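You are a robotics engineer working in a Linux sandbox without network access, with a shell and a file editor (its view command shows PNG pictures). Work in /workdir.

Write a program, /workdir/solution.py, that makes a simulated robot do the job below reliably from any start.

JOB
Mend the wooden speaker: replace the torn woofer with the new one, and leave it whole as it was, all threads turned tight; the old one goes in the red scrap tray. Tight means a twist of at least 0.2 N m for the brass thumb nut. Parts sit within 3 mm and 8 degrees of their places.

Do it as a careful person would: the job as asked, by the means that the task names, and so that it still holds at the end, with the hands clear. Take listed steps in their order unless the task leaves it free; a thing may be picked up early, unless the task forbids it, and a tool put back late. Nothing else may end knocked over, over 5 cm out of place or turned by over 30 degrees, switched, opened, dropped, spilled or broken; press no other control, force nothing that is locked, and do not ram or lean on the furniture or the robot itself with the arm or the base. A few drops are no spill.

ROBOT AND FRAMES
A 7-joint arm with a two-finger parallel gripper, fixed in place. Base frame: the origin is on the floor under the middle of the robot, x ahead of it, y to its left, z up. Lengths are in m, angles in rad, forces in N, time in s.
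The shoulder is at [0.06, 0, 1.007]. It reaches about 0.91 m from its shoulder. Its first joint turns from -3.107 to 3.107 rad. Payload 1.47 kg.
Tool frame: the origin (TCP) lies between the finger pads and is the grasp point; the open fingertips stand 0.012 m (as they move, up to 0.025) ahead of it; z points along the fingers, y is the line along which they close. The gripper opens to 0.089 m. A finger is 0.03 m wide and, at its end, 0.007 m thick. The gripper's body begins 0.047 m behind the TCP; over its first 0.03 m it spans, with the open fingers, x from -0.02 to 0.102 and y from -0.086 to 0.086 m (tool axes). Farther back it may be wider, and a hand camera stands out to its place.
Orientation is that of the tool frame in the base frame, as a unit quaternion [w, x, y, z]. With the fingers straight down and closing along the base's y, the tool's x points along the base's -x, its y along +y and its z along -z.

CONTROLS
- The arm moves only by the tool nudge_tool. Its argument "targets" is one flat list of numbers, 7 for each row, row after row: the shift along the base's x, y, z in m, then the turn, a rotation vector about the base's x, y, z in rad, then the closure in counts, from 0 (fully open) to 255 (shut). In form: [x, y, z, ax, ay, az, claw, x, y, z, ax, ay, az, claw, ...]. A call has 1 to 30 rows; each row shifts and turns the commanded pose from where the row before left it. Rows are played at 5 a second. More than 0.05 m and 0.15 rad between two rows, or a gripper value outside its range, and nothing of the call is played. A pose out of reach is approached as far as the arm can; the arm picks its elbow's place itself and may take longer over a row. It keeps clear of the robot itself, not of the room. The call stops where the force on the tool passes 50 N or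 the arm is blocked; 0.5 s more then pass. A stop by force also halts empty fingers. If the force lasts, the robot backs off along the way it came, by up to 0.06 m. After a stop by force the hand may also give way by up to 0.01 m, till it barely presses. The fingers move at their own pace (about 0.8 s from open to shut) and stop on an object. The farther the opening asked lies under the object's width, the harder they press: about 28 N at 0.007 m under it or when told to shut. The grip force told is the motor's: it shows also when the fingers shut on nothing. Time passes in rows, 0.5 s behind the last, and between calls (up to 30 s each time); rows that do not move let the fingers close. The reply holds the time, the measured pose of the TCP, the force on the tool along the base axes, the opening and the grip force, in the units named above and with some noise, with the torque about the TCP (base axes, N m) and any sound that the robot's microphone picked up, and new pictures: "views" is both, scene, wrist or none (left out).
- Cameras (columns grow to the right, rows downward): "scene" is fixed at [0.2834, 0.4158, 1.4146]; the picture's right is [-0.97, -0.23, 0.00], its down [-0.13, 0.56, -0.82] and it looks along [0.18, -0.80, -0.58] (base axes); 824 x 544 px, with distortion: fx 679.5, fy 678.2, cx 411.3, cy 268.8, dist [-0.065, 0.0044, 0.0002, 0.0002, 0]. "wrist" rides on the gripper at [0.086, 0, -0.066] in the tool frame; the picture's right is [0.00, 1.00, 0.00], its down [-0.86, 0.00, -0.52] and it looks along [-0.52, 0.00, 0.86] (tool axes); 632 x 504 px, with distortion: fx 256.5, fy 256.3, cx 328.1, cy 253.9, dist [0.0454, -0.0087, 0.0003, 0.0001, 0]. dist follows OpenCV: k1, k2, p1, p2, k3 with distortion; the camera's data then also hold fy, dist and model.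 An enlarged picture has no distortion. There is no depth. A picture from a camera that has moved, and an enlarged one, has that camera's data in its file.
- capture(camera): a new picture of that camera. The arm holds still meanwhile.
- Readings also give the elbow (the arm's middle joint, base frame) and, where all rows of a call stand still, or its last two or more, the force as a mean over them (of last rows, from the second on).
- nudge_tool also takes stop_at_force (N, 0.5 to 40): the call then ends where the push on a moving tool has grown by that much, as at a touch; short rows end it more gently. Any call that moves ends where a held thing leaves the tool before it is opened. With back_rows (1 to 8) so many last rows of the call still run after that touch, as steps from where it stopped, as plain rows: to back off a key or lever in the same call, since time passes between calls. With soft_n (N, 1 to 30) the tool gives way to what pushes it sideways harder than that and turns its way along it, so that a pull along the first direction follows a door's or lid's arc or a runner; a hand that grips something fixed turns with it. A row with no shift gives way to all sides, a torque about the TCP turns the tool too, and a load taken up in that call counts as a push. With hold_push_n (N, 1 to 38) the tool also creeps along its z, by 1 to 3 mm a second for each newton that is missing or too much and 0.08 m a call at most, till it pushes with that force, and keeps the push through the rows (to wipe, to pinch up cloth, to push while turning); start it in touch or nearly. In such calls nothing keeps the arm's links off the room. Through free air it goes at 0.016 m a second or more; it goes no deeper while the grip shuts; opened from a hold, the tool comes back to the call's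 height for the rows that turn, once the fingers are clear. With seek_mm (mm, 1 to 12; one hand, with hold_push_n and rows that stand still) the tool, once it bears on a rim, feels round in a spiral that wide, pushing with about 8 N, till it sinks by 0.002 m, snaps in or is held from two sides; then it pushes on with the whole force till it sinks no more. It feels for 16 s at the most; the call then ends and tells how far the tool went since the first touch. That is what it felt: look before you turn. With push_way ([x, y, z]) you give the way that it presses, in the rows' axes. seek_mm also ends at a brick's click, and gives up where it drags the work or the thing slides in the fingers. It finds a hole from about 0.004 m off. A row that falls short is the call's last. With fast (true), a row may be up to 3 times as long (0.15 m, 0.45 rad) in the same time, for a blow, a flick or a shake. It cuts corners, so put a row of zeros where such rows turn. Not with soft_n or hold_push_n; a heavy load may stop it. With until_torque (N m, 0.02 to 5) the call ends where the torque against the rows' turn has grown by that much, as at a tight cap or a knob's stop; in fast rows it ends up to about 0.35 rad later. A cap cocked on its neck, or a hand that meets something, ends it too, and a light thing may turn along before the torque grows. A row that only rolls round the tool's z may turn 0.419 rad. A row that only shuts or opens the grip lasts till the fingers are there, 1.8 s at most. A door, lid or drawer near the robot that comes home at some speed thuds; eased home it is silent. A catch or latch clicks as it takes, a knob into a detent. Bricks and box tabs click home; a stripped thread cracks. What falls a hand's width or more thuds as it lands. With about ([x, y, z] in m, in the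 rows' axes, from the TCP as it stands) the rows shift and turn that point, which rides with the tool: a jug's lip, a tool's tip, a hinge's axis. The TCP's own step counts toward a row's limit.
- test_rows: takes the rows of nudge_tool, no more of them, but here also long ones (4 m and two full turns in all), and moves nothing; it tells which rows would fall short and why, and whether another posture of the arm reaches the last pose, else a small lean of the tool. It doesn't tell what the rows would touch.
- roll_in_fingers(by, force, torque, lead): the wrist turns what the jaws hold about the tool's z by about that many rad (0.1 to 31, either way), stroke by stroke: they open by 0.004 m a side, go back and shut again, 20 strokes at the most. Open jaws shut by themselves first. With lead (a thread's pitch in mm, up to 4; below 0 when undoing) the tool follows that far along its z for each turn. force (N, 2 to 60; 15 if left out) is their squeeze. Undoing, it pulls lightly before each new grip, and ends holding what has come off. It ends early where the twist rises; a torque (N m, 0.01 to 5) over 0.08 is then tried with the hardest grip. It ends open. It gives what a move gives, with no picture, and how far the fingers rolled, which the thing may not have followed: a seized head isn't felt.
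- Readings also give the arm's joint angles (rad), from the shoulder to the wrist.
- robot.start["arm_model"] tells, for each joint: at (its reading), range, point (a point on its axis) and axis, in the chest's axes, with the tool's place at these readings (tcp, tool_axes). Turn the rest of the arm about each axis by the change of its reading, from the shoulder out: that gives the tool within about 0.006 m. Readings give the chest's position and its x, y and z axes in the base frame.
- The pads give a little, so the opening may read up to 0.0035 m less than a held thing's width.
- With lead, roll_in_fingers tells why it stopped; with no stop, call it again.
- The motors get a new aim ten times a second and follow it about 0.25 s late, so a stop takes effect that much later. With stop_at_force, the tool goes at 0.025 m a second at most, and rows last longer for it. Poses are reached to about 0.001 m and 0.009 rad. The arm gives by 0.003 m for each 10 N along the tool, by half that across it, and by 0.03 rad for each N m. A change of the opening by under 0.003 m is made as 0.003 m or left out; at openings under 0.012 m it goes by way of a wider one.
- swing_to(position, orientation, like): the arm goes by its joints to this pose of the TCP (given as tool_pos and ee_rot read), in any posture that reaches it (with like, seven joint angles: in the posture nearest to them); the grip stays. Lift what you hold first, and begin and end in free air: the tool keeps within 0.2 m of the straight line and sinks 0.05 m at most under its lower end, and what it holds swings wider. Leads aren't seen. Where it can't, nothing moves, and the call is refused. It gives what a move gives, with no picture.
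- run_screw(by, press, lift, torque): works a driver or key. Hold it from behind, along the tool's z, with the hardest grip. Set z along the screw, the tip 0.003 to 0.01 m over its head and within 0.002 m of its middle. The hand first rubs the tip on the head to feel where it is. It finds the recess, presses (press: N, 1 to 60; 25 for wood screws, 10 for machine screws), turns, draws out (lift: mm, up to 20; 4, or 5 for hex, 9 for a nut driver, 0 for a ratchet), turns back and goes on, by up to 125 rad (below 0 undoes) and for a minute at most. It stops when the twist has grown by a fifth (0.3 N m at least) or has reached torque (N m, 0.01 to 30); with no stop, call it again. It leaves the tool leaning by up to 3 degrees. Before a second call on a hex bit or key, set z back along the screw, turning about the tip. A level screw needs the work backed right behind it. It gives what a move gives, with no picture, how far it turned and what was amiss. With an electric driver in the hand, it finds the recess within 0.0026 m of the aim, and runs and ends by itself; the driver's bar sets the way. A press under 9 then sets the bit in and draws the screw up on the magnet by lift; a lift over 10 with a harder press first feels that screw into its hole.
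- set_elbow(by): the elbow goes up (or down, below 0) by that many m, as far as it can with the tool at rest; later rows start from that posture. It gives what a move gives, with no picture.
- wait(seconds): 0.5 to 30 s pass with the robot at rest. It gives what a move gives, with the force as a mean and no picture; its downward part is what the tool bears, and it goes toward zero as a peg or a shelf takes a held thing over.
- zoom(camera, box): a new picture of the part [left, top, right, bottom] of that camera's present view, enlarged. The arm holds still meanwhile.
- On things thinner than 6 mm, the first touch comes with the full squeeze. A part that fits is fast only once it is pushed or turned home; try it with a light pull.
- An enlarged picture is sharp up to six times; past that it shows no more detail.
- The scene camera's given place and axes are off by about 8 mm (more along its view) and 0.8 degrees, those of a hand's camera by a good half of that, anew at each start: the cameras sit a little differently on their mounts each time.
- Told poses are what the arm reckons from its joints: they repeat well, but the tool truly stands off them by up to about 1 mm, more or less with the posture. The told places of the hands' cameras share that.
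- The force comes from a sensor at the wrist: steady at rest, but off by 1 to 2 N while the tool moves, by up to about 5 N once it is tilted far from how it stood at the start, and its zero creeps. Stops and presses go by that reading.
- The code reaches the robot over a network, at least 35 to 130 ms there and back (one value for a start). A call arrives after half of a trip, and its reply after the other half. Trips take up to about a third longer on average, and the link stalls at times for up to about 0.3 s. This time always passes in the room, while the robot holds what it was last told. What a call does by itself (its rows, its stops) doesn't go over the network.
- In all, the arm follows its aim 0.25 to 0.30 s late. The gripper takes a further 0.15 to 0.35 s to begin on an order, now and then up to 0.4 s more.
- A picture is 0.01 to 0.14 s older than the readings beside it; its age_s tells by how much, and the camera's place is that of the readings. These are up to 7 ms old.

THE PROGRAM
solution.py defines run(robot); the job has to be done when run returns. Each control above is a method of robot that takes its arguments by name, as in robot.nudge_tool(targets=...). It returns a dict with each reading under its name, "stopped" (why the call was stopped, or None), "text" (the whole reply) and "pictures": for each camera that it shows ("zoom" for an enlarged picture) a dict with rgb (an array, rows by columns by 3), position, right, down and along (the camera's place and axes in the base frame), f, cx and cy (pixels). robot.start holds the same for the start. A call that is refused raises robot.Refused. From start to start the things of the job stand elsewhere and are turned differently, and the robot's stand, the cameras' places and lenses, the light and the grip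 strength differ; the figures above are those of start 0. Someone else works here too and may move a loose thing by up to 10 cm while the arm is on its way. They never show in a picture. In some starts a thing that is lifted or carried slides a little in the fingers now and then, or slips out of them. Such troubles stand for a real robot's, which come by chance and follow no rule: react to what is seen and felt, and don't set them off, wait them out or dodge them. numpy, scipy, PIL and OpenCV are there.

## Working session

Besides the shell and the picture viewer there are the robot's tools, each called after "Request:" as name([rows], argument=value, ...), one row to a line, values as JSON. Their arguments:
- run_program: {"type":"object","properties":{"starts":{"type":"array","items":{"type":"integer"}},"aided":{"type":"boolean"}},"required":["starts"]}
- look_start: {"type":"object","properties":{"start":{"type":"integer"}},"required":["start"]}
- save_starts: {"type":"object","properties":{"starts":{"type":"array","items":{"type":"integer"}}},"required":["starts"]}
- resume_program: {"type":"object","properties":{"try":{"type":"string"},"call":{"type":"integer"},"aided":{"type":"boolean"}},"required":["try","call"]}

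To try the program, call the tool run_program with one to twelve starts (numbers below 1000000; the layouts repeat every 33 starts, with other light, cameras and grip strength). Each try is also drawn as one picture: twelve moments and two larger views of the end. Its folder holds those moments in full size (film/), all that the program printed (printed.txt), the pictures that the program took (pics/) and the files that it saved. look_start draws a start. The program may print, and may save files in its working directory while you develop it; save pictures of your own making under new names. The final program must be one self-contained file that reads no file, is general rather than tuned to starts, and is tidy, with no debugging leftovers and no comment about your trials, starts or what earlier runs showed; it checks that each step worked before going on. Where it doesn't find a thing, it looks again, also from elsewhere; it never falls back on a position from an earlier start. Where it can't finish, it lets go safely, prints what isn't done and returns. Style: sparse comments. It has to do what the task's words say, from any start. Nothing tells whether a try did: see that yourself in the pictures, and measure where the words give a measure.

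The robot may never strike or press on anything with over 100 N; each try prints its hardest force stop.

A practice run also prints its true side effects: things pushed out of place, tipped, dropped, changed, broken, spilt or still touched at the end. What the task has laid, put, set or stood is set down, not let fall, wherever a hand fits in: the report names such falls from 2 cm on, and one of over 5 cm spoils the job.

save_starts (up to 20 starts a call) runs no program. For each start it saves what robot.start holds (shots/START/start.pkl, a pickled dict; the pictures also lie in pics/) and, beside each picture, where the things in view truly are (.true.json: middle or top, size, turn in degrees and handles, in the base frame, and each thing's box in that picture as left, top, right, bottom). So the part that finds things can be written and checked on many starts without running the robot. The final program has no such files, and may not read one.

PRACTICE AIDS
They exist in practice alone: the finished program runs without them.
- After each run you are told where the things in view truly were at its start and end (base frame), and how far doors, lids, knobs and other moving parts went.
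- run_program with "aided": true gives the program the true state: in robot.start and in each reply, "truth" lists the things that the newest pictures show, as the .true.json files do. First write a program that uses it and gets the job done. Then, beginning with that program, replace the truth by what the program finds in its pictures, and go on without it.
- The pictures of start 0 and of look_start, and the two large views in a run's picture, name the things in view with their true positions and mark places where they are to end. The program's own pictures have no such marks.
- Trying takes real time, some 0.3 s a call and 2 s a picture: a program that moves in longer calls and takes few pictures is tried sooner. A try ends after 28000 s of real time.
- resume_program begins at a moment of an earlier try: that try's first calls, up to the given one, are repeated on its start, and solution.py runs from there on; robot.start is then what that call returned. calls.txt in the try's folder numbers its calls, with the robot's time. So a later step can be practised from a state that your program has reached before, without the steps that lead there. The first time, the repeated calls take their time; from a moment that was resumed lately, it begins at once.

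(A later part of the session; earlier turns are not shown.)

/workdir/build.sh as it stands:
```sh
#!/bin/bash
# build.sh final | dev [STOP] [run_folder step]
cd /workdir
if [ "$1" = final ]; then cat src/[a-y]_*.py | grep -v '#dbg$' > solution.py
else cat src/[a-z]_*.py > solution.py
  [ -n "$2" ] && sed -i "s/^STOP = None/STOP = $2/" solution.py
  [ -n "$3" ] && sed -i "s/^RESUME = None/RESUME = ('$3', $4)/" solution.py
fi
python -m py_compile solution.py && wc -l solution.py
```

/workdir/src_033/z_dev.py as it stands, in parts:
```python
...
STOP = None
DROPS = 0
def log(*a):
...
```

```bash
cd /workdir && pkill -f t45.py; ./build.sh final && python lint.py && ./build.sh dev && sed -i 's/^DROPS = 0/DROPS = [2, 5, 16]/' solution.py && grep -n "^DROPS" solution.py && diff -r src src_033
```

```text
1926 solution.py
0 triple blanks
2060 solution.py
1965:DROPS = [2, 5, 16]
diff -r src/b_parts.py src_033/b_parts.py
14d13
< TOPPLE = 0.45               # the tilt from which a small part falls over
95c94
<         topples = (askew > TOPPLE) + 2 * (askew > 1.82)
---
>         topples = (askew > 0.45) + 2 * (askew > 1.82)
diff -r src/f_bench.py src_033/f_bench.py
150,151c150,151
<     def find_spot(self, part, grips, near, margin, heed_plans=True):
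<         """A pose for a part on bare bench, with room for these grips, and a way to it clear of the bench's edge."""
---
>     def find_spot(self, part, grip, near, margin, heed_plans=True):
>         """A pose for a part on bare bench, with room for the hand, and a way to it clear of the bench's edge."""
153c153
<         grip, relief = grips[0], self.relief(part)
---
>         high = self.relief(part) > grip[2, 3] + 0.043
160,161c160,161
<             hands = [(relief > G[2, 3] + 0.043, covers(T @ G, patch, *HAND_BODY)) for G in grips]
<             blocked = sum(cv2.filter2D(np.float32(area), -1, np.float32(mask)) for area, mask in ((busy, base), *hands))
---
>             blocked = sum(cv2.filter2D(np.float32(area), -1, np.float32(kernel))
>                           for area, kernel in ((busy, base), (high, covers(T @ grip, patch, *HAND_BODY))))
165,166c165
<         for G in grips:
<             spots = spots[workable(spots @ G, 0.1)]
---
>         spots = spots[workable(spots @ grip, 0.1)]
diff -r src/g_job.py src_033/g_job.py
323c323
<                 part.spot = self.bench.find_spot(part, [grip], self.seat(part) @ grip, margin)
---
>                 part.spot = self.bench.find_spot(part, grip, self.seat(part) @ grip, margin)
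329,332c329,330
<     def free_spot(self, part, grip, near, later=()):
<         """A spot that suits this grip and, if that can be, the later ones."""
<         spots = (self.bench.find_spot(part, [grip, *later[:count]], near, margin, heed)
<                  for count in sorted({len(later), 0}, reverse=True) for heed in (True, False) for margin in MARGINS)
---
>     def free_spot(self, part, grip, near):
>         spots = (self.bench.find_spot(part, grip, near, margin, heed) for heed in (True, False) for margin in MARGINS)
342d339
<             self.bench.shun(part, part.pose)
346,349c343
<             # A part that is going to topple will have to be taken again, with the hand facing its top.
<             x, y, z = (grip @ self.hold)[:3, 2]
<             later = [hand((0, 0, FINGER), np.arctan2(y, x) + 0.25 * side) for side in SIDES if z < np.cos(TOPPLE)]
<             spot = self.free_spot(part, grip, self.seat(part) @ grip if stands else self.arm.tool, later)
---
>             spot = self.free_spot(part, grip, self.seat(part) @ grip if stands else self.arm.tool @ level(0, 0, 0, 1))
612,617d605
<     def wind_back(self, nut, way, stop):
<         """Opens the fingers and turns the wrist against this way, as far as the stop."""
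<         self.arm.set_claw(nut.opening)
<         count = int((stop - way * self.arm.joints[6]) / ROLL_STEP)
<         self.arm.play([np.zeros(6)] * 3 + [(0, 0, 0, 0, 0, -way * ROLL_STEP)] * count)
< 
624c612,614
<                 self.wind_back(nut, way, ROLL_STOP)
---
>                 arm.set_claw(nut.opening)
>                 count = int((ROLL_STOP - way * arm.joints[6]) / ROLL_STEP)
>                 arm.play([np.zeros(6)] * 3 + [(0, 0, 0, 0, 0, -way * ROLL_STEP)] * count)
668d657
<             self.wind_back(nut, -1, 0.5)
```

Request:
run_program(starts=[41,44,46,53,40,48,70,45,49,50], aided=true)

```text
start 41: the program ran to its end; ended at 1715 s after 796 calls; force stops 0; side effects: none; picture: runs/038_start41/film.png
truly, at the start (base frame, m): speaker cabinet middle [0.674, 0.044, 0.796], turned -42.0 degrees; woofer middle [0.918, 0.083, 0.774], turned 162.0 degrees; clamp ring middle [0.647, 0.067, 0.832], turned -42.0 degrees; brass thumb nut middle [0.602, 0.016, 0.845], turned -42.0 degrees; brass thumb nut middle [0.693, 0.119, 0.845], turned -42.0 degrees; red terminal cap middle [0.694, 0.002, 0.836], turned -42.0 degrees; black terminal cap middle [0.718, 0.029, 0.836], turned -42.0 degrees; wire guard middle [0.674, 0.044, 0.852], turned -42.0 degrees; torn woofer middle [0.66, 0.056, 0.806], turned -42.0 degrees; scrap tray top [0.64, 0.364, 0.744], turned -45.0 degrees
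truly, at the end (base frame, m): speaker cabinet middle [0.674, 0.043, 0.796], turned -42.0 degrees; woofer middle [0.659, 0.056, 0.806], turned -42.0 degrees; clamp ring middle [0.647, 0.067, 0.832], turned -42.0 degrees; brass thumb nut middle [0.601, 0.016, 0.845], turned -109.0 degrees; brass thumb nut middle [0.693, 0.119, 0.845], turned -70.0 degrees; red terminal cap middle [0.693, 0.002, 0.836], turned -24.0 degrees; black terminal cap middle [0.717, 0.029, 0.836], turned 151.0 degrees; wire guard middle [0.674, 0.043, 0.852], turned -42.0 degrees; torn woofer middle [0.64, 0.365, 0.778], turned -45.0 degrees; scrap tray top [0.64, 0.364, 0.744], turned -45.0 degrees; red scrap tray middle [0.64, 0.364, 0.755], turned -45.0 degrees
the hand was stopped on its way; trying again
the hand was stopped on its way; trying again
the hand was stopped on its way; trying again
done

start 44: the program ran to its end; ended at 1618 s after 827 calls; force stops 0; side effects: none; picture: runs/038_start44/film.png
truly, at the start (base frame, m): speaker cabinet middle [0.607, 0.118, 0.796], turned -50.0 degrees; woofer middle [0.792, 0.292, 0.774], turned 172.0 degrees; clamp ring middle [0.584, 0.146, 0.832], turned -50.0 degrees; brass thumb nut middle [0.532, 0.101, 0.845], turned -50.0 degrees; brass thumb nut middle [0.637, 0.19, 0.845], turned -50.0 degrees; red terminal cap middle [0.621, 0.075, 0.836], turned -50.0 degrees; black terminal cap middle [0.648, 0.098, 0.836], turned -50.0 degrees; wire guard middle [0.607, 0.118, 0.852], turned -50.0 degrees; torn woofer middle [0.595, 0.133, 0.806], turned -50.0 degrees; scrap tray top [0.569, 0.435, 0.744], turned -45.0 degrees
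truly, at the end (base frame, m): speaker cabinet middle [0.607, 0.118, 0.796], turned -50.0 degrees; woofer middle [0.595, 0.133, 0.806], turned -50.0 degrees; clamp ring middle [0.585, 0.146, 0.832], turned -50.0 degrees; brass thumb nut middle [0.531, 0.101, 0.845], turned -153.0 degrees; brass thumb nut middle [0.637, 0.19, 0.845], turned -75.0 degrees; red terminal cap middle [0.621, 0.074, 0.836], turned 111.0 degrees; black terminal cap middle [0.648, 0.098, 0.836], turned 138.0 degrees; wire guard middle [0.607, 0.118, 0.852], turned -50.0 degrees; torn woofer middle [0.569, 0.435, 0.778], turned -45.0 degrees; red scrap tray middle [0.569, 0.435, 0.755], turned -45.0 degrees
the hand was stopped on its way; trying again
the hand was stopped on its way; trying again
the thumb nut does not go into its place; trying again
the thumb nut is not where it was; trying again
the hand was stopped on its way; trying again
done

start 46: the program ran to its end; ended at 1681 s after 810 calls; force stops 0; side effects: none; picture: runs/038_start46/film.png
truly, at the start (base frame, m): speaker cabinet middle [0.612, 0.009, 0.796], turned -30.0 degrees; woofer middle [0.824, 0.148, 0.774], turned -180.0 degrees; clamp ring middle [0.581, 0.027, 0.832], turned -30.0 degrees; brass thumb nut middle [0.546, -0.033, 0.845], turned -30.0 degrees; brass thumb nut middle [0.616, 0.087, 0.845], turned -30.0 degrees; red terminal cap middle [0.639, -0.028, 0.836], turned -30.0 degrees; black terminal cap middle [0.658, 0.003, 0.836], turned -30.0 degrees; wire guard middle [0.612, 0.009, 0.852], turned -30.0 degrees; torn woofer middle [0.595, 0.019, 0.806], turned -30.0 degrees; scrap tray top [0.534, 0.329, 0.744], turned -45.0 degrees; red scrap tray middle [0.534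, 0.329, 0.755], turned -45.0 degrees
truly, at the end (base frame, m): speaker cabinet middle [0.611, 0.009, 0.796], turned -30.0 degrees; woofer middle [0.595, 0.018, 0.806], turned -30.0 degrees; clamp ring middle [0.581, 0.027, 0.832], turned -30.0 degrees; brass thumb nut middle [0.546, -0.033, 0.845], turned 107.0 degrees; brass thumb nut middle [0.615, 0.087, 0.845], turned -22.0 degrees; red terminal cap middle [0.639, -0.028, 0.836], turned 136.0 degrees; black terminal cap middle [0.657, 0.003, 0.836], turned -30.0 degrees; wire guard middle [0.611, 0.009, 0.852], turned -30.0 degrees; torn woofer middle [0.535, 0.329, 0.778], turned -45.0 degrees; red scrap tray middle [0.534, 0.329, 0.755], turned -45.0 degrees; body sleeve middle [0.962, -0.141, 0.775], turned -45.0 degrees
the hand was stopped on its way; trying again
the hand was stopped on its way; trying again
the hand was stopped on its way; trying again
the thumb nut did not come along; trying again
the hand was stopped on its way; trying again
done

start 53: the program ran to its end; ended at 1971 s after 865 calls; force stops 0; side effects: none; picture: runs/038_start53/film.png
truly, at the start (base frame, m): speaker cabinet middle [0.656, 0.002, 0.796], turned -47.0 degrees; woofer middle [0.897, 0.071, 0.774], turned 171.0 degrees; clamp ring middle [0.632, 0.029, 0.832], turned -47.0 degrees; brass thumb nut middle [0.581, -0.018, 0.845], turned -47.0 degrees; brass thumb nut middle [0.682, 0.076, 0.845], turned -47.0 degrees; red terminal cap middle [0.672, -0.041, 0.836], turned -47.0 degrees; black terminal cap middle [0.698, -0.016, 0.836], turned -47.0 degrees; wire guard middle [0.656, 0.002, 0.852], turned -47.0 degrees; torn woofer middle [0.643, 0.017, 0.806], turned -47.0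 degrees; scrap tray top [0.64, 0.294, 0.744], turned -45.0 degrees; red scrap tray middle [0.64, 0.294, 0.755], turned -45.0 degrees
truly, at the end (base frame, m): speaker cabinet middle [0.656, 0.002, 0.796], turned -47.0 degrees; woofer middle [0.643, 0.017, 0.806], turned -47.0 degrees; clamp ring middle [0.631, 0.028, 0.832], turned -47.0 degrees; brass thumb nut middle [0.581, -0.019, 0.845], turned -77.0 degrees; brass thumb nut middle [0.681, 0.076, 0.845], turned -76.0 degrees; red terminal cap middle [0.672, -0.041, 0.836], turned -83.0 degrees; black terminal cap middle [0.698, -0.016, 0.836], turned 31.0 degrees; wire guard middle [0.656, 0.002, 0.852], turned -47.0 degrees; torn woofer middle [0.64, 0.294, 0.778], turned -45.0 degrees; scrap tray top [0.64, 0.294, 0.744], turned -45.0 degrees; red scrap tray middle [0.64, 0.294, 0.755], turned -45.0 degrees
the hand was stopped on its way; trying again
the hand was stopped on its way; trying again
the hand was stopped on its way; trying again
the hand was stopped on its way; trying again
the hand was stopped on its way; trying again
done

start 40: the program ran to its end; ended at 2001 s after 902 calls; force stops 0; side effects: none; picture: runs/038_start40/film.png
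truly, at the start (base frame, m): speaker cabinet middle [0.606, 0.048, 0.796], turned -44.0 degrees; woofer middle [0.831, 0.188, 0.774], turned 43.0 degrees; clamp ring middle [0.581, 0.073, 0.832], turned -44.0 degrees; brass thumb nut middle [0.532, 0.024, 0.845], turned -44.0 degrees; brass thumb nut middle [0.629, 0.122, 0.845], turned -44.0 degrees; red terminal cap middle [0.624, 0.006, 0.836], turned -44.0 degrees; black terminal cap middle [0.649, 0.031, 0.836], turned -44.0 degrees; wire guard middle [0.606, 0.048, 0.852], turned -44.0 degrees; torn woofer middle [0.592, 0.061, 0.806], turned -44.0 degrees; scrap tray top [0.64, 0.293, 0.744], turned -45.0 degrees
truly, at the end (base frame, m): speaker cabinet middle [0.606, 0.048, 0.796], turned -44.0 degrees; woofer middle [0.592, 0.061, 0.806], turned -44.0 degrees; clamp ring middle [0.58, 0.072, 0.832], turned -44.0 degrees; brass thumb nut middle [0.532, 0.023, 0.845], turned -67.0 degrees; brass thumb nut middle [0.628, 0.122, 0.845], turned 107.0 degrees; red terminal cap middle [0.623, 0.005, 0.836], turned -122.0 degrees; black terminal cap middle [0.648, 0.031, 0.836], turned 43.0 degrees; wire guard middle [0.606, 0.048, 0.852], turned -44.0 degrees; torn woofer middle [0.64, 0.294, 0.778], turned -45.0 degrees; scrap tray top [0.64, 0.293, 0.744], turned -45.0 degrees; red scrap tray middle [0.64, 0.293, 0.755], turned -45.0 degrees
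the hand was stopped on its way; trying again
the hand was stopped on its way; trying again
the black cap is not where it was; trying again
the hand was stopped on its way; trying again
done

start 48: the program ran to its end; ended at 2738 s after 1121 calls; force stops 0; side effects: none; picture: runs/038_start48/film.png
truly, at the start (base frame, m): speaker cabinet middle [0.66, -0.021, 0.796], turned -38.0 degrees; woofer middle [0.842, 0.152, 0.774], turned -138.0 degrees; clamp ring middle [0.631, 0.001, 0.832], turned -38.0 degrees; brass thumb nut middle [0.589, -0.053, 0.845], turned -38.0 degrees; brass thumb nut middle [0.674, 0.056, 0.845], turned -38.0 degrees; red terminal cap middle [0.682, -0.061, 0.836], turned -38.0 degrees; black terminal cap middle [0.704, -0.033, 0.836], turned -38.0 degrees; wire guard middle [0.66, -0.021, 0.852], turned -38.0 degrees; torn woofer middle [0.644, -0.009, 0.806], turned -38.0 degrees; scrap tray top [0.64, 0.294, 0.744], turned -45.0 degrees
truly, at the end (base frame, m): speaker cabinet middle [0.659, -0.021, 0.796], turned -38.0 degrees; woofer middle [0.644, -0.009, 0.806], turned -38.0 degrees; clamp ring middle [0.632, 0.001, 0.832], turned 142.0 degrees; brass thumb nut middle [0.588, -0.053, 0.845], turned -165.0 degrees; brass thumb nut middle [0.673, 0.056, 0.845], turned 70.0 degrees; red terminal cap middle [0.681, -0.061, 0.836], turned 14.0 degrees; black terminal cap middle [0.703, -0.032, 0.836], turned -35.0 degrees; wire guard middle [0.659, -0.021, 0.852], turned -38.0 degrees; torn woofer middle [0.644, 0.3, 0.778], turned -41.0 degrees; scrap tray top [0.644, 0.299, 0.744], turned -42.0 degrees; red scrap tray middle [0.644, 0.299, 0.755], turned -42.0 degrees
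the hand was stopped on its way; trying again
the hand was stopped on its way; trying again
the hand was stopped on its way; trying again
the hand was stopped on its way; trying again
the hand was stopped on its way; trying again
the hand was stopped on its way; trying again
the hand was stopped on its way; trying again
the hand was stopped on its way; trying again
the fingers missed the black cap; trying again
done

start 70: the program ran to its end; ended at 2068 s after 914 calls; force stops 0; side effects: none; picture: runs/038_start70/film.png
truly, at the start (base frame, m): speaker cabinet middle [0.442, 0.134, 0.796], turned -45.0 degrees; woofer middle [0.696, 0.072, 0.774], turned 120.0 degrees; clamp ring middle [0.417, 0.16, 0.832], turned -45.0 degrees; brass thumb nut middle [0.368, 0.111, 0.845], turned -45.0 degrees; brass thumb nut middle [0.466, 0.208, 0.845], turned -45.0 degrees; red terminal cap middle [0.459, 0.091, 0.836], turned -45.0 degrees; black terminal cap middle [0.485, 0.117, 0.836], turned -45.0 degrees; wire guard middle [0.442, 0.134, 0.852], turned -45.0 degrees; torn woofer middle [0.429, 0.148, 0.806], turned -45.0 degrees; scrap tray top [0.498, 0.364, 0.744], turned -45.0 degrees; red scrap tray middle [0.498, 0.364, 0.755], turned -45.0 degrees
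truly, at the end (base frame, m): speaker cabinet middle [0.442, 0.134, 0.796], turned -45.0 degrees; woofer middle [0.429, 0.147, 0.806], turned -45.0 degrees; clamp ring middle [0.417, 0.159, 0.832], turned -45.0 degrees; brass thumb nut middle [0.367, 0.111, 0.845], turned -174.0 degrees; brass thumb nut middle [0.465, 0.208, 0.845], turned -134.0 degrees; red terminal cap middle [0.458, 0.091, 0.836], turned 93.0 degrees; black terminal cap middle [0.484, 0.116, 0.836], turned 132.0 degrees; wire guard middle [0.442, 0.134, 0.852], turned -45.0 degrees; torn woofer middle [0.497, 0.362, 0.778], turned -45.0 degrees; scrap tray top [0.498, 0.364, 0.744], turned -45.0 degrees; red scrap tray middle [0.498, 0.364, 0.755], turned -45.0 degrees
the wire guard did not come down where it should; trying again
the hand was stopped on its way; trying again
the hand was stopped on its way; trying again
the hand was stopped on its way; trying again
the hand was stopped on its way; trying again
the clamp ring did not come along; trying again
the hand was stopped on its way; trying again
the hand was stopped on its way; trying again
done

start 45: the program ran to its end; ended at 1960 s after 847 calls; force stops 0; side effects: none; picture: runs/038_start45/film.png
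truly, at the start (base frame, m): speaker cabinet middle [0.563, 0.103, 0.796], turned -52.0 degrees; woofer middle [0.895, -0.003, 0.774], turned 39.0 degrees; clamp ring middle [0.541, 0.131, 0.832], turned -52.0 degrees; brass thumb nut middle [0.486, 0.089, 0.845], turned -52.0 degrees; brass thumb nut middle [0.596, 0.173, 0.845], turned -52.0 degrees; red terminal cap middle [0.574, 0.059, 0.836], turned -52.0 degrees; black terminal cap middle [0.603, 0.08, 0.836], turned -52.0 degrees; wire guard middle [0.563, 0.103, 0.852], turned -52.0 degrees; torn woofer middle [0.551, 0.118, 0.806], turned -52.0 degrees; scrap tray top [0.64, 0.294, 0.744], turned -45.0 degrees
truly, at the end (base frame, m): speaker cabinet middle [0.562, 0.103, 0.796], turned -52.0 degrees; woofer middle [0.551, 0.118, 0.806], turned -53.0 degrees; clamp ring middle [0.54, 0.13, 0.832], turned -53.0 degrees; brass thumb nut middle [0.486, 0.089, 0.845], turned 56.0 degrees; brass thumb nut middle [0.595, 0.173, 0.845], turned 33.0 degrees; red terminal cap middle [0.574, 0.058, 0.836], turned 180.0 degrees; black terminal cap middle [0.602, 0.08, 0.836], turned 125.0 degrees; wire guard middle [0.562, 0.103, 0.852], turned -52.0 degrees; torn woofer middle [0.64, 0.294, 0.778], turned -45.0 degrees; scrap tray top [0.64, 0.294, 0.744], turned -45.0 degrees; red scrap tray middle [0.64, 0.294, 0.755], turned -45.0 degrees
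the hand was stopped on its way; trying again
the hand was stopped on its way; trying again
the hand was stopped on its way; trying again
done

start 49: the program ran to its end; ended at 2390 s after 1017 calls; force stops 0; side effects: none; picture: runs/038_start49/film.png
truly, at the start (base frame, m): speaker cabinet middle [0.706, -0.045, 0.796], turned -27.0 degrees; woofer middle [0.802, 0.131, 0.774], turned 133.0 degrees; clamp ring middle [0.674, -0.029, 0.832], turned -27.0 degrees; brass thumb nut middle [0.643, -0.091, 0.845], turned -27.0 degrees; brass thumb nut middle [0.705, 0.033, 0.845], turned -27.0 degrees; red terminal cap middle [0.736, -0.08, 0.836], turned -27.0 degrees; black terminal cap middle [0.752, -0.048, 0.836], turned -27.0 degrees; wire guard middle [0.706, -0.045, 0.852], turned -27.0 degrees; torn woofer middle [0.689, -0.036, 0.806], turned -27.0 degrees; scrap tray top [0.64, 0.294, 0.744], turned -45.0 degrees
truly, at the end (base frame, m): speaker cabinet middle [0.706, -0.045, 0.796], turned -27.0 degrees; woofer middle [0.689, -0.037, 0.806], turned -27.0 degrees; clamp ring middle [0.674, -0.029, 0.832], turned -27.0 degrees; brass thumb nut middle [0.642, -0.09, 0.845], turned -2.0 degrees; brass thumb nut middle [0.705, 0.033, 0.845], turned 100.0 degrees; red terminal cap middle [0.735, -0.08, 0.836], turned 139.0 degrees; black terminal cap middle [0.752, -0.048, 0.836], turned -72.0 degrees; wire guard middle [0.706, -0.045, 0.852], turned -27.0 degrees; torn woofer middle [0.64, 0.294, 0.778], turned -45.0 degrees; red scrap tray middle [0.64, 0.294, 0.755], turned -45.0 degrees; body sleeve middle [1.068, -0.177, 0.775], turned -45.0 degrees
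the hand was stopped on its way; trying again
the hand was stopped on its way; trying again
the hand was stopped on its way; trying again
the hand was stopped on its way; trying again
the hand was stopped on its way; trying again
the hand was stopped on its way; trying again
the hand was stopped on its way; trying again
the hand was stopped on its way; trying again
the hand was stopped on its way; trying again
done

start 50: the program ran to its end; ended at 1504 s after 728 calls; force stops 0; side effects: none; picture: runs/038_start50/film.png
truly, at the start (base frame, m): speaker cabinet middle [0.461, 0.43, 0.796], turned -5.0 degrees; woofer middle [0.54, 0.638, 0.774], turned 126.0 degrees; clamp ring middle [0.425, 0.433, 0.832], turned -5.0 degrees; brass thumb nut middle [0.419, 0.364, 0.845], turned -5.0 degrees; brass thumb nut middle [0.431, 0.501, 0.845], turned -5.0 degrees; red terminal cap middle [0.501, 0.408, 0.836], turned -5.0 degrees; black terminal cap middle [0.504, 0.444, 0.836], turned -5.0 degrees; wire guard middle [0.461, 0.43, 0.852], turned -5.0 degrees; torn woofer middle [0.441, 0.431, 0.806], turned -5.0 degrees; scrap tray top [0.195, 0.56, 0.744], turned 0.0 degrees
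truly, at the end (base frame, m): speaker cabinet middle [0.46, 0.429, 0.796], turned -5.0 degrees; woofer middle [0.442, 0.431, 0.806], turned -5.0 degrees; clamp ring middle [0.424, 0.432, 0.832], turned -5.0 degrees; brass thumb nut middle [0.419, 0.364, 0.845], turned -168.0 degrees; brass thumb nut middle [0.43, 0.501, 0.845], turned 1.0 degrees; red terminal cap middle [0.501, 0.408, 0.836], turned -15.0 degrees; black terminal cap middle [0.504, 0.444, 0.836], turned 78.0 degrees; wire guard middle [0.46, 0.429, 0.852], turned -5.0 degrees; torn woofer middle [0.196, 0.561, 0.778], turned 1.0 degrees; scrap tray top [0.195, 0.56, 0.744], turned 0.0 degrees; red scrap tray middle [0.195, 0.56, 0.755], turned 0.0 degrees; body sleeve middle [0.83, 0.53, 0.775], turned 0.0 degrees
the hand was stopped on its way; trying again
the hand was stopped on its way; trying again
the hand was stopped on its way; trying again
done
```

```bash
cd /workdir && for s in 48 49; do echo "#### $s"; grep -E "== step|RETRY|DROP|aside|  ! |sought|odd grip" runs/038_start$s/log.txt | grep -v "roll_in_f" | cut -c1-200; done
```

```text
#### 48
   0     0 == step 0 survey cabinet
  28    57 == step 1 take_off wire guard
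  41    79    ! nudge_tool  heard: pop
  42    80 aside wire guard (0.3900 0.3800 0.7400 y40.0 t0.0) (0.3899 0.3801 0.8096 y40.2 t0.4) 0.15 True
  51   101 == step 2 take_off red cap
  62   118    ! nudge_tool  heard: pop
  63   119 aside red cap (0.6850 0.1300 0.7400 y50.0 t0.0) (0.6875 0.1330 0.7726 y50.2 t0.3) -0.67 True
  66   126 DROP red cap 11 23 [69.26  8.78 89.75]
  66   126 RETRY the hand was stopped on its way w0.0000 F[-0.1 -0.2  0.2] T[ 0.03 -0.01  0.01] j7 -0.41 
  91   183 sought 0.44
  91   183 odd grip (0.7143 0.0323 0.8503 y-24.8 t8.5) landing 1.81 w 0.0160 bite 2.3 cost 11.6 slack 3.5 [-20.65   0.    23.68] [1.43] [0.64]
  96   218 aside red cap (0.0800 0.5750 0.7400 y20.0 t0.0) (0.0678 0.5706 0.7797 y20.0 t65.9) 1.21 False
 124   280 sought 0.71
 128   298 == step 3 take_off black cap
 140   317    ! nudge_tool  heard: pop
 141   318 aside black cap (0.6900 0.1250 0.7400 y50.0 t0.0) (0.6926 0.1283 0.7718 y50.0 t0.5) -0.67 True
 148   335 == step 4 take_off thumb nut
 192   436 aside thumb nut (0.5450 0.4700 0.7400 y20.0 t0.0) (0.5447 0.4697 0.7687 y20.0 t0.2) 0.42 True
 193   439    ! nudge_tool stopped in row 8: the held thing left the tool; the commanded pose is now the measured one heard: thud
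 193   439 RETRY the hand was stopped on its way w0.0000 F[-0.4 -0.4  0.1] T[ 0.04 -0.05  0.02] j7 -0.88 heard: thud | stopped in row 8: the held thing left the tool; the commanded pose is now the mea
 284   663 sought 0.63
 284   663 odd grip (0.6044 0.1417 0.7696 y118.5 t5.9) landing 0.02 w 0.0255 bite 8.2 cost 1.2 slack 7.8 [-5.29  0.   20.53] [0.1] [0.1]
 292   707 aside thumb nut (0.5450 0.4550 0.7400 y0.0 t0.0) (0.5504 0.4604 0.7693 y45.4 t5.8) -0.04 True
 293   709    ! nudge_tool stopped in row 6: the held thing left the tool; the commanded pose is now the measured one heard: thud
 293   709 RETRY the hand was stopped on its way w0.0000 F[-0.1 -0.4  0.4] T[ 0.08 -0.01  0.02] j7 -1.53 heard: thud | stopped in row 6: the held thing left the tool; the commanded pose is now the mea
 317   770 sought 0.55
 317   770 odd grip (0.6301 0.1803 0.7697 y53.2 t10.6) landing 10.19 w 0.0255 bite 4.2 cost 14.7 slack 7.0 [ 3.88 -0.   24.53] [0.32] [0.42]
 323   804 aside thumb nut (0.0150 0.6200 0.7400 y30.0 t0.0) (-0.0063 0.6077 0.7639 y30.0 t65.9) 1.16 False
 351   876 sought 0.63
 355   894 == step 5 take_off thumb nut
 399   998 aside thumb nut (0.5500 0.4750 0.7400 y10.0 t0.0) (0.5502 0.4748 0.7686 y9.8 t0.3) 0.6 True
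 402  1004 DROP thumb nut 6 29 [61.51  2.19 89.33]
 402  1004 RETRY the hand was stopped on its way w0.0000 F[-0.1 -0.4  0.2] T[0.06 0.   0.02] j7 -0.55 
 426  1065 sought 0.56
 426  1065 odd grip (0.6168 -0.0059 0.8465 y-149.5 t32.5) landing 0.05 w 0.0255 bite 6.7 cost 3.2 slack 4.1 [-6.16  0.   21.97] [0.5] [0.28]
 432  1108 aside thumb nut (0.5600 0.4500 0.7400 y-50.0 t0.0) (0.5526 0.4588 0.7696 y130.0 t14.3) -1.52 True
 445  1139 == step 6 take_off clamp ring
 458  1158 aside clamp ring (0.5000 0.1400 0.7400 y-40.0 t0.0) (0.4571 0.1757 0.7679 y50.0 t0.2) -0.46 True
 459  1161    ! nudge_tool stopped in row 9: the held thing left the tool; the commanded pose is now the measured one
 459  1161 RETRY the hand was stopped on its way w0.0000 F[ 0.2 -0.3  0.1] T[0.05 0.07 0.02] j7 -0.59 stopped in row 9: the held thing left the tool; the commanded pose is now the measured one
 483  1215 sought 0.67
 487  1236 == step 7 scrap torn woofer
 518  1285 == step 8 put_on new woofer
 534  1308 aside new woofer (0.2150 0.4950 0.7400 y-50.0 t0.0) (0.2160 0.4896 0.8145 y100.1 t22.9) -0.48 True
 573  1384 == step 9 put_on clamp ring
 607  1429 == step 10 put_on thumb nut
 665  1552 == step 11 put_on thumb nut
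 684  1585    ! nudge_tool stopped in row 5: the held thing left the tool; the commanded pose is now the measured one
 684  1585 RETRY the hand was stopped on its way w0.0000 F[ 0.4 -0.5  0.2] T[0.09 0.09 0.01] j7 -2.02 stopped in row 5: the held thing left the tool; the commanded pose is now the measured one
 707  1632 sought 0.65
 707  1632 odd grip (0.5649 0.4859 0.7691 y111.8 t0.5) landing 2.17 w 0.0255 bite 9.1 cost 3.0 slack 10.5 [-6.01 -0.   15.9 ] [0.05] [0.05]
 715  1668 aside thumb nut (0.0000 0.6600 0.7400 y30.0 t0.0) (-0.0103 0.6541 0.7639 y30.0 t65.9) 1.15 False
 719  1682    ! nudge_tool stopped in row 3: the held thing left the tool; the commanded pose is now the measured one heard: thud
 719  1682 RETRY the hand was stopped on its way w0.0000 F[ 0.5 -0.6 -0.2] T[0.05 0.05 0.13] j7 2.20 heard: thud | stopped in row 3: the held thing left the tool; the commanded pose is now the measure
 746  1750 sought 0.63
 805  1896 == step 12 tighten thumb nut
 814  1926 == step 13 tighten thumb nut
 843  2122 == step 14 tighten thumb nut
 852  2145 == step 15 put_on red cap
 882  2203    ! nudge_tool stopped in row 12: the force on the tool changed by as much as was asked; the commanded pose now lies on the row's line, as far along as the tool got heard: snap
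 885  2206 == step 16 put_on black cap
 906  2237    ! nudge_tool  heard: thud
 908  2240 DROP black cap 9 20 [71.63  4.38 89.71]
 908  2240 RETRY the hand was stopped on its way w0.0000 F[ 0.2 -0.3  0.2] T[0.05 0.06 0.03] j7 0.01 
 932  2297 sought 0.5
 932  2297 odd grip (0.7316 0.0867 0.7681 y50.1 t0.0) landing 6.71 w 0.0200 bite 8.7 cost 8.0 slack 5.3 [-9.04 -1.   19.33] [0.17] [0.12]
 941  2332 aside black cap (0.5300 0.5050 0.7400 y100.0 t0.0) (0.5295 0.5138 0.7685 y100.0 t0.0) -0.91 False
 967  2391 sought 0.52
 967  2391 odd grip (0.5412 0.5120 0.7678 y9.7 t0.2) landing 2.12 w 0.0160 bite 5.8 cost 4.5 slack 11.1 [-11.05   0.    19.37] [0.16] [0.16]
 971  2415 RETRY the fingers missed the black cap w0.0000 F[ 0.4 -0.3  0.2] T[0.04 0.08 0.05] j7 0.66 
1026  2530 sought 0.65
1026  2530 odd grip (0.5457 0.4484 0.7679 y-179.8 t0.2) landing 2.13 w 0.0160 bite 6.1 cost 4.3 slack 7.1 [-14.6    0.    19.02] [0.15] [0.15]
1036  2563 aside black cap (0.2900 0.4900 0.7400 y0.0 t0.0) (0.2786 0.4900 0.7723 y0.0 t65.9) 1.15 False
1062  2623 sought 0.64
1088  2686    ! nudge_tool stopped in row 12: the force on the tool changed by as much as was asked; the commanded pose now lies on the row's line, as far along as the tool got heard: snap
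1091  2689 == step 17 put_on wire guard
1117  2733    ! nudge_tool stopped in row 15: the force on the tool changed by as much as was asked; the commanded pose now lies on the row's line, as far along as the tool got heard: snap
#### 49
   0     0 == step 0 survey cabinet
  28    57 == step 1 take_off wire guard
  39    79    ! nudge_tool  heard: pop
  40    80 aside wire guard (0.3950 0.3850 0.7400 y40.0 t0.0) (0.3951 0.3848 0.8087 y40.0 t0.2) 0.16 True
  48   101 == step 2 take_off red cap
  59   118    ! nudge_tool  heard: pop
  60   119 aside red cap (0.4950 0.5200 0.7400 y30.0 t0.0) (0.4989 0.5221 0.7726 y30.1 t0.1) 0.35 True
  61   123    ! nudge_tool  heard: thud
  63   126 DROP red cap 14 29 [72.06 17.48 89.7 ]
  63   126 RETRY the hand was stopped on its way w0.0000 F[-0.1  0.1  0. ] T[-0.02 -0.02  0.  ] j7 0.34 
  86   175 sought 0.5
  86   175 odd grip (0.7484 0.1310 0.7701 y-35.6 t5.8) landing 2.30 w 0.0160 bite 4.1 cost 7.8 slack 11.4 [-3.97  0.   21.07] [0.51] [0.71]
  88   204 RETRY the hand was stopped on its way w0.0268 F[-0.5 -0.3  1.7] T[ 0.01 -0.06  0.  ] j7 0.73 stopped in row 6: FORCE
 110   247 sought 0.56
 110   247 odd grip (0.7378 0.1391 0.7690 y146.8 t4.7) landing 6.11 w 0.0160 bite 4.5 cost 9.5 slack 5.1 [-10.31  -0.    20.44] [0.2] [0.17]
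 112   275 RETRY the hand was stopped on its way w0.0208 F[-0.4 -0.5  2.1] T[-0.07 -0.08 -0.01] j7 -2.26 stopped in row 6: FORCE
 134   322 sought 0.51
 134   322 odd grip (0.7484 0.1312 0.7698 y-34.5 t6.1) landing 2.27 w 0.0160 bite 4.1 cost 11.6 slack 12.0 [-4.77  0.   20.97] [0.55] [0.59]
 136   348 RETRY the hand was stopped on its way w0.0281 F[0.  0.3 2.1] T[-0.02 -0.1   0.  ] j7 0.76 stopped in row 6: FORCE
 157   386 sought 0.5
 157   386 odd grip (0.7440 0.1366 0.7678 y-34.2 t54.1) landing 6.97 w 0.0160 bite 5.5 cost 13.0 slack 8.4 [-13.64   0.    13.77] [0.79] [0.81]
 160   412 RETRY the hand was stopped on its way w0.0239 F[ 0.  -0.4  1.3] T[-0.11 -0.07 -0.06] j7 2.08 stopped in row 6: FORCE J[ 0.59  0.77 -0.33  1.63 -1.28  0.55  2.08]
 183   456 sought 0.54
 183   456 odd grip (0.7386 0.1383 0.7685 y146.7 t4.7) landing 6.00 w 0.0160 bite 4.3 cost 13.9 slack 4.3 [-8.97  0.   20.71] [0.28] [0.24]
 187   486 RETRY the hand was stopped on its way w0.0200 F[0.3 0.  1.4] T[-0.02 -0.13 -0.01] j7 -2.28 stopped in row 6: FORCE
 208   528 sought 0.56
 208   528 odd grip (0.7439 0.1373 0.7694 y-33.0 t32.6) landing 5.89 w 0.0160 bite 5.8 cost 13.2 slack 10.6 [-8.23 -0.   19.68] [1.33] [1.31]
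 210   555 RETRY the hand was stopped on its way w0.0268 F[-0.6 -0.2  0.5] T[-0.09 -0.14 -0.02] j7 1.18 stopped in row 6: FORCE
 233   598 sought 0.52
 233   598 odd grip (0.7376 0.1197 0.7706 y55.9 t7.0) landing 6.71 w 0.0200 bite 4.0 cost 14.4 slack 3.5 [14. -1. 24.] [1.14] [1.13]
 238   630 aside red cap (0.4100 0.1400 0.7400 y50.0 t0.0) (0.4017 0.1286 0.7713 y50.0 t0.0) -0.51 False
 265   696 sought 0.65
 265   696 odd grip (0.4140 0.1362 0.7681 y-39.7 t0.2) landing 2.16 w 0.0160 bite 6.0 cost 4.3 slack 11.3 [-5.5  -0.   19.11] [0.12] [0.12]
 270   723 aside red cap (0.1100 0.5500 0.7400 y20.0 t0.0) (0.0955 0.5447 0.7645 y20.0 t65.9) 1.16 False
 297   792 sought 0.76
 297   792 odd grip (0.1031 0.5474 0.7701 y34.1 t0.0) landing 0.00 w 0.0160 bite 11.9 cost 0.3 slack 12.0 [ 1.34  0.   21.06] [0.02] [0.02]
 304   823 aside red cap (0.5000 0.5300 0.7400 y90.0 t0.0) (0.5013 0.5304 0.7703 y-164.3 t0.1) -2.54 True
 316   851 == step 3 take_off black cap
 327   868    ! nudge_tool  heard: pop
 328   869 aside black cap (0.4400 0.1800 0.7400 y-30.0 t0.0) (0.4432 0.1781 0.7722 y-29.9 t0.4) 0.96 True
 335   888 == step 4 take_off thumb nut
 375   984 aside thumb nut (0.1800 0.5600 0.7400 y-50.0 t0.0) (0.1800 0.5601 0.7685 y-50.1 t0.1) 2.23 True
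 383  1008 == step 5 take_off thumb nut
 423  1106 aside thumb nut (0.5450 0.4700 0.7400 y30.0 t0.0) (0.5445 0.4700 0.7688 y30.1 t0.5) 0.24 True
 426  1111 DROP thumb nut 4 29 [65.59 -4.06 89.34]
 426  1111 RETRY the hand was stopped on its way w0.0000 F[-0.7 -0.1 -0.2] T[ 0.02 -0.12 -0.01] j7 -1.91 
 450  1175 sought 0.5
 450  1175 odd grip (0.6666 -0.0440 0.8496 y-119.7 t44.8) landing 5.49 w 0.0255 bite 4.9 cost 9.3 slack 4.7 [-12.3   -0.    19.76] [0.29] [0.11]
 455  1213 aside thumb nut (0.1100 0.6050 0.7400 y-40.0 t0.0) (0.1239 0.5934 0.7684 y-40.0 t17.2) 2.16 False
 482  1283 sought 0.65
 486  1301 == step 6 take_off clamp ring
 498  1322 aside clamp ring (0.0250 0.6850 0.7400 y50.0 t0.0) (-0.0107 0.6423 0.7675 y140.3 t0.2) -0.77 True
 506  1348 == step 7 scrap torn woofer
 540  1401 == step 8 put_on new woofer
 560  1429 aside new woofer (0.5450 0.1000 0.7400 y60.0 t0.0) (0.5428 0.1023 0.8128 y-45.3 t14.2) 1.0 True
 592  1486 == step 9 put_on clamp ring
 624  1542 == step 10 put_on thumb nut
 687  1672 == step 11 put_on thumb nut
 741  1788 == step 12 tighten thumb nut
 752  1816 == step 13 tighten thumb nut
 761  1853 == step 14 tighten thumb nut
 770  1876 == step 15 put_on red cap
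 797  1923    ! nudge_tool stopped in row 13: the force on the tool changed by as much as was asked; the commanded pose now lies on the row's line, as far along as the tool got heard: snap
 800  1927 == step 16 put_on black cap
 822  1959    ! nudge_tool  heard: thud
 824  1962 DROP black cap 9 29 [53.27 14.81 89.72]
 824  1962 RETRY the hand was stopped on its way w0.0000 F[-1.2 -0.3  0.8] T[ 0.06 -0.2   0.  ] j7 0.43 
 881  2070 sought 0.89
 881  2070 odd grip (0.4999 0.3101 0.7735 y82.8 t13.1) landing 8.23 w 0.0160 bite 8.1 cost 9.1 slack 11.4 [-4.73 -0.   24.34] [0.01] [0.01]
 887  2106 aside black cap (0.2000 0.5150 0.7400 y140.0 t0.0) (0.2147 0.5027 0.7655 y140.0 t60.2) -1.17 False
 914  2168 sought 0.49
 914  2168 odd grip (0.1942 0.5127 0.7675 y138.6 t0.5) landing 2.27 w 0.0160 bite 5.6 cost 5.1 slack 4.5 [-6.69 -0.   19.45] [0.26] [0.23]
 921  2196 aside black cap (0.1100 0.5500 0.7400 y20.0 t0.0) (0.0953 0.5446 0.7662 y20.0 t65.9) 1.16 False
 947  2261 sought 0.68
 979  2333    ! nudge_tool stopped in row 12: the force on the tool changed by as much as was asked; the commanded pose now lies on the row's line, as far along as the tool got heard: snap
 982  2336 == step 17 put_on wire guard
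1013  2384    ! nudge_tool stopped in row 16: the force on the tool changed by as much as was asked; the commanded pose now lies on the row's line, as far along as the tool got heard: snap
```

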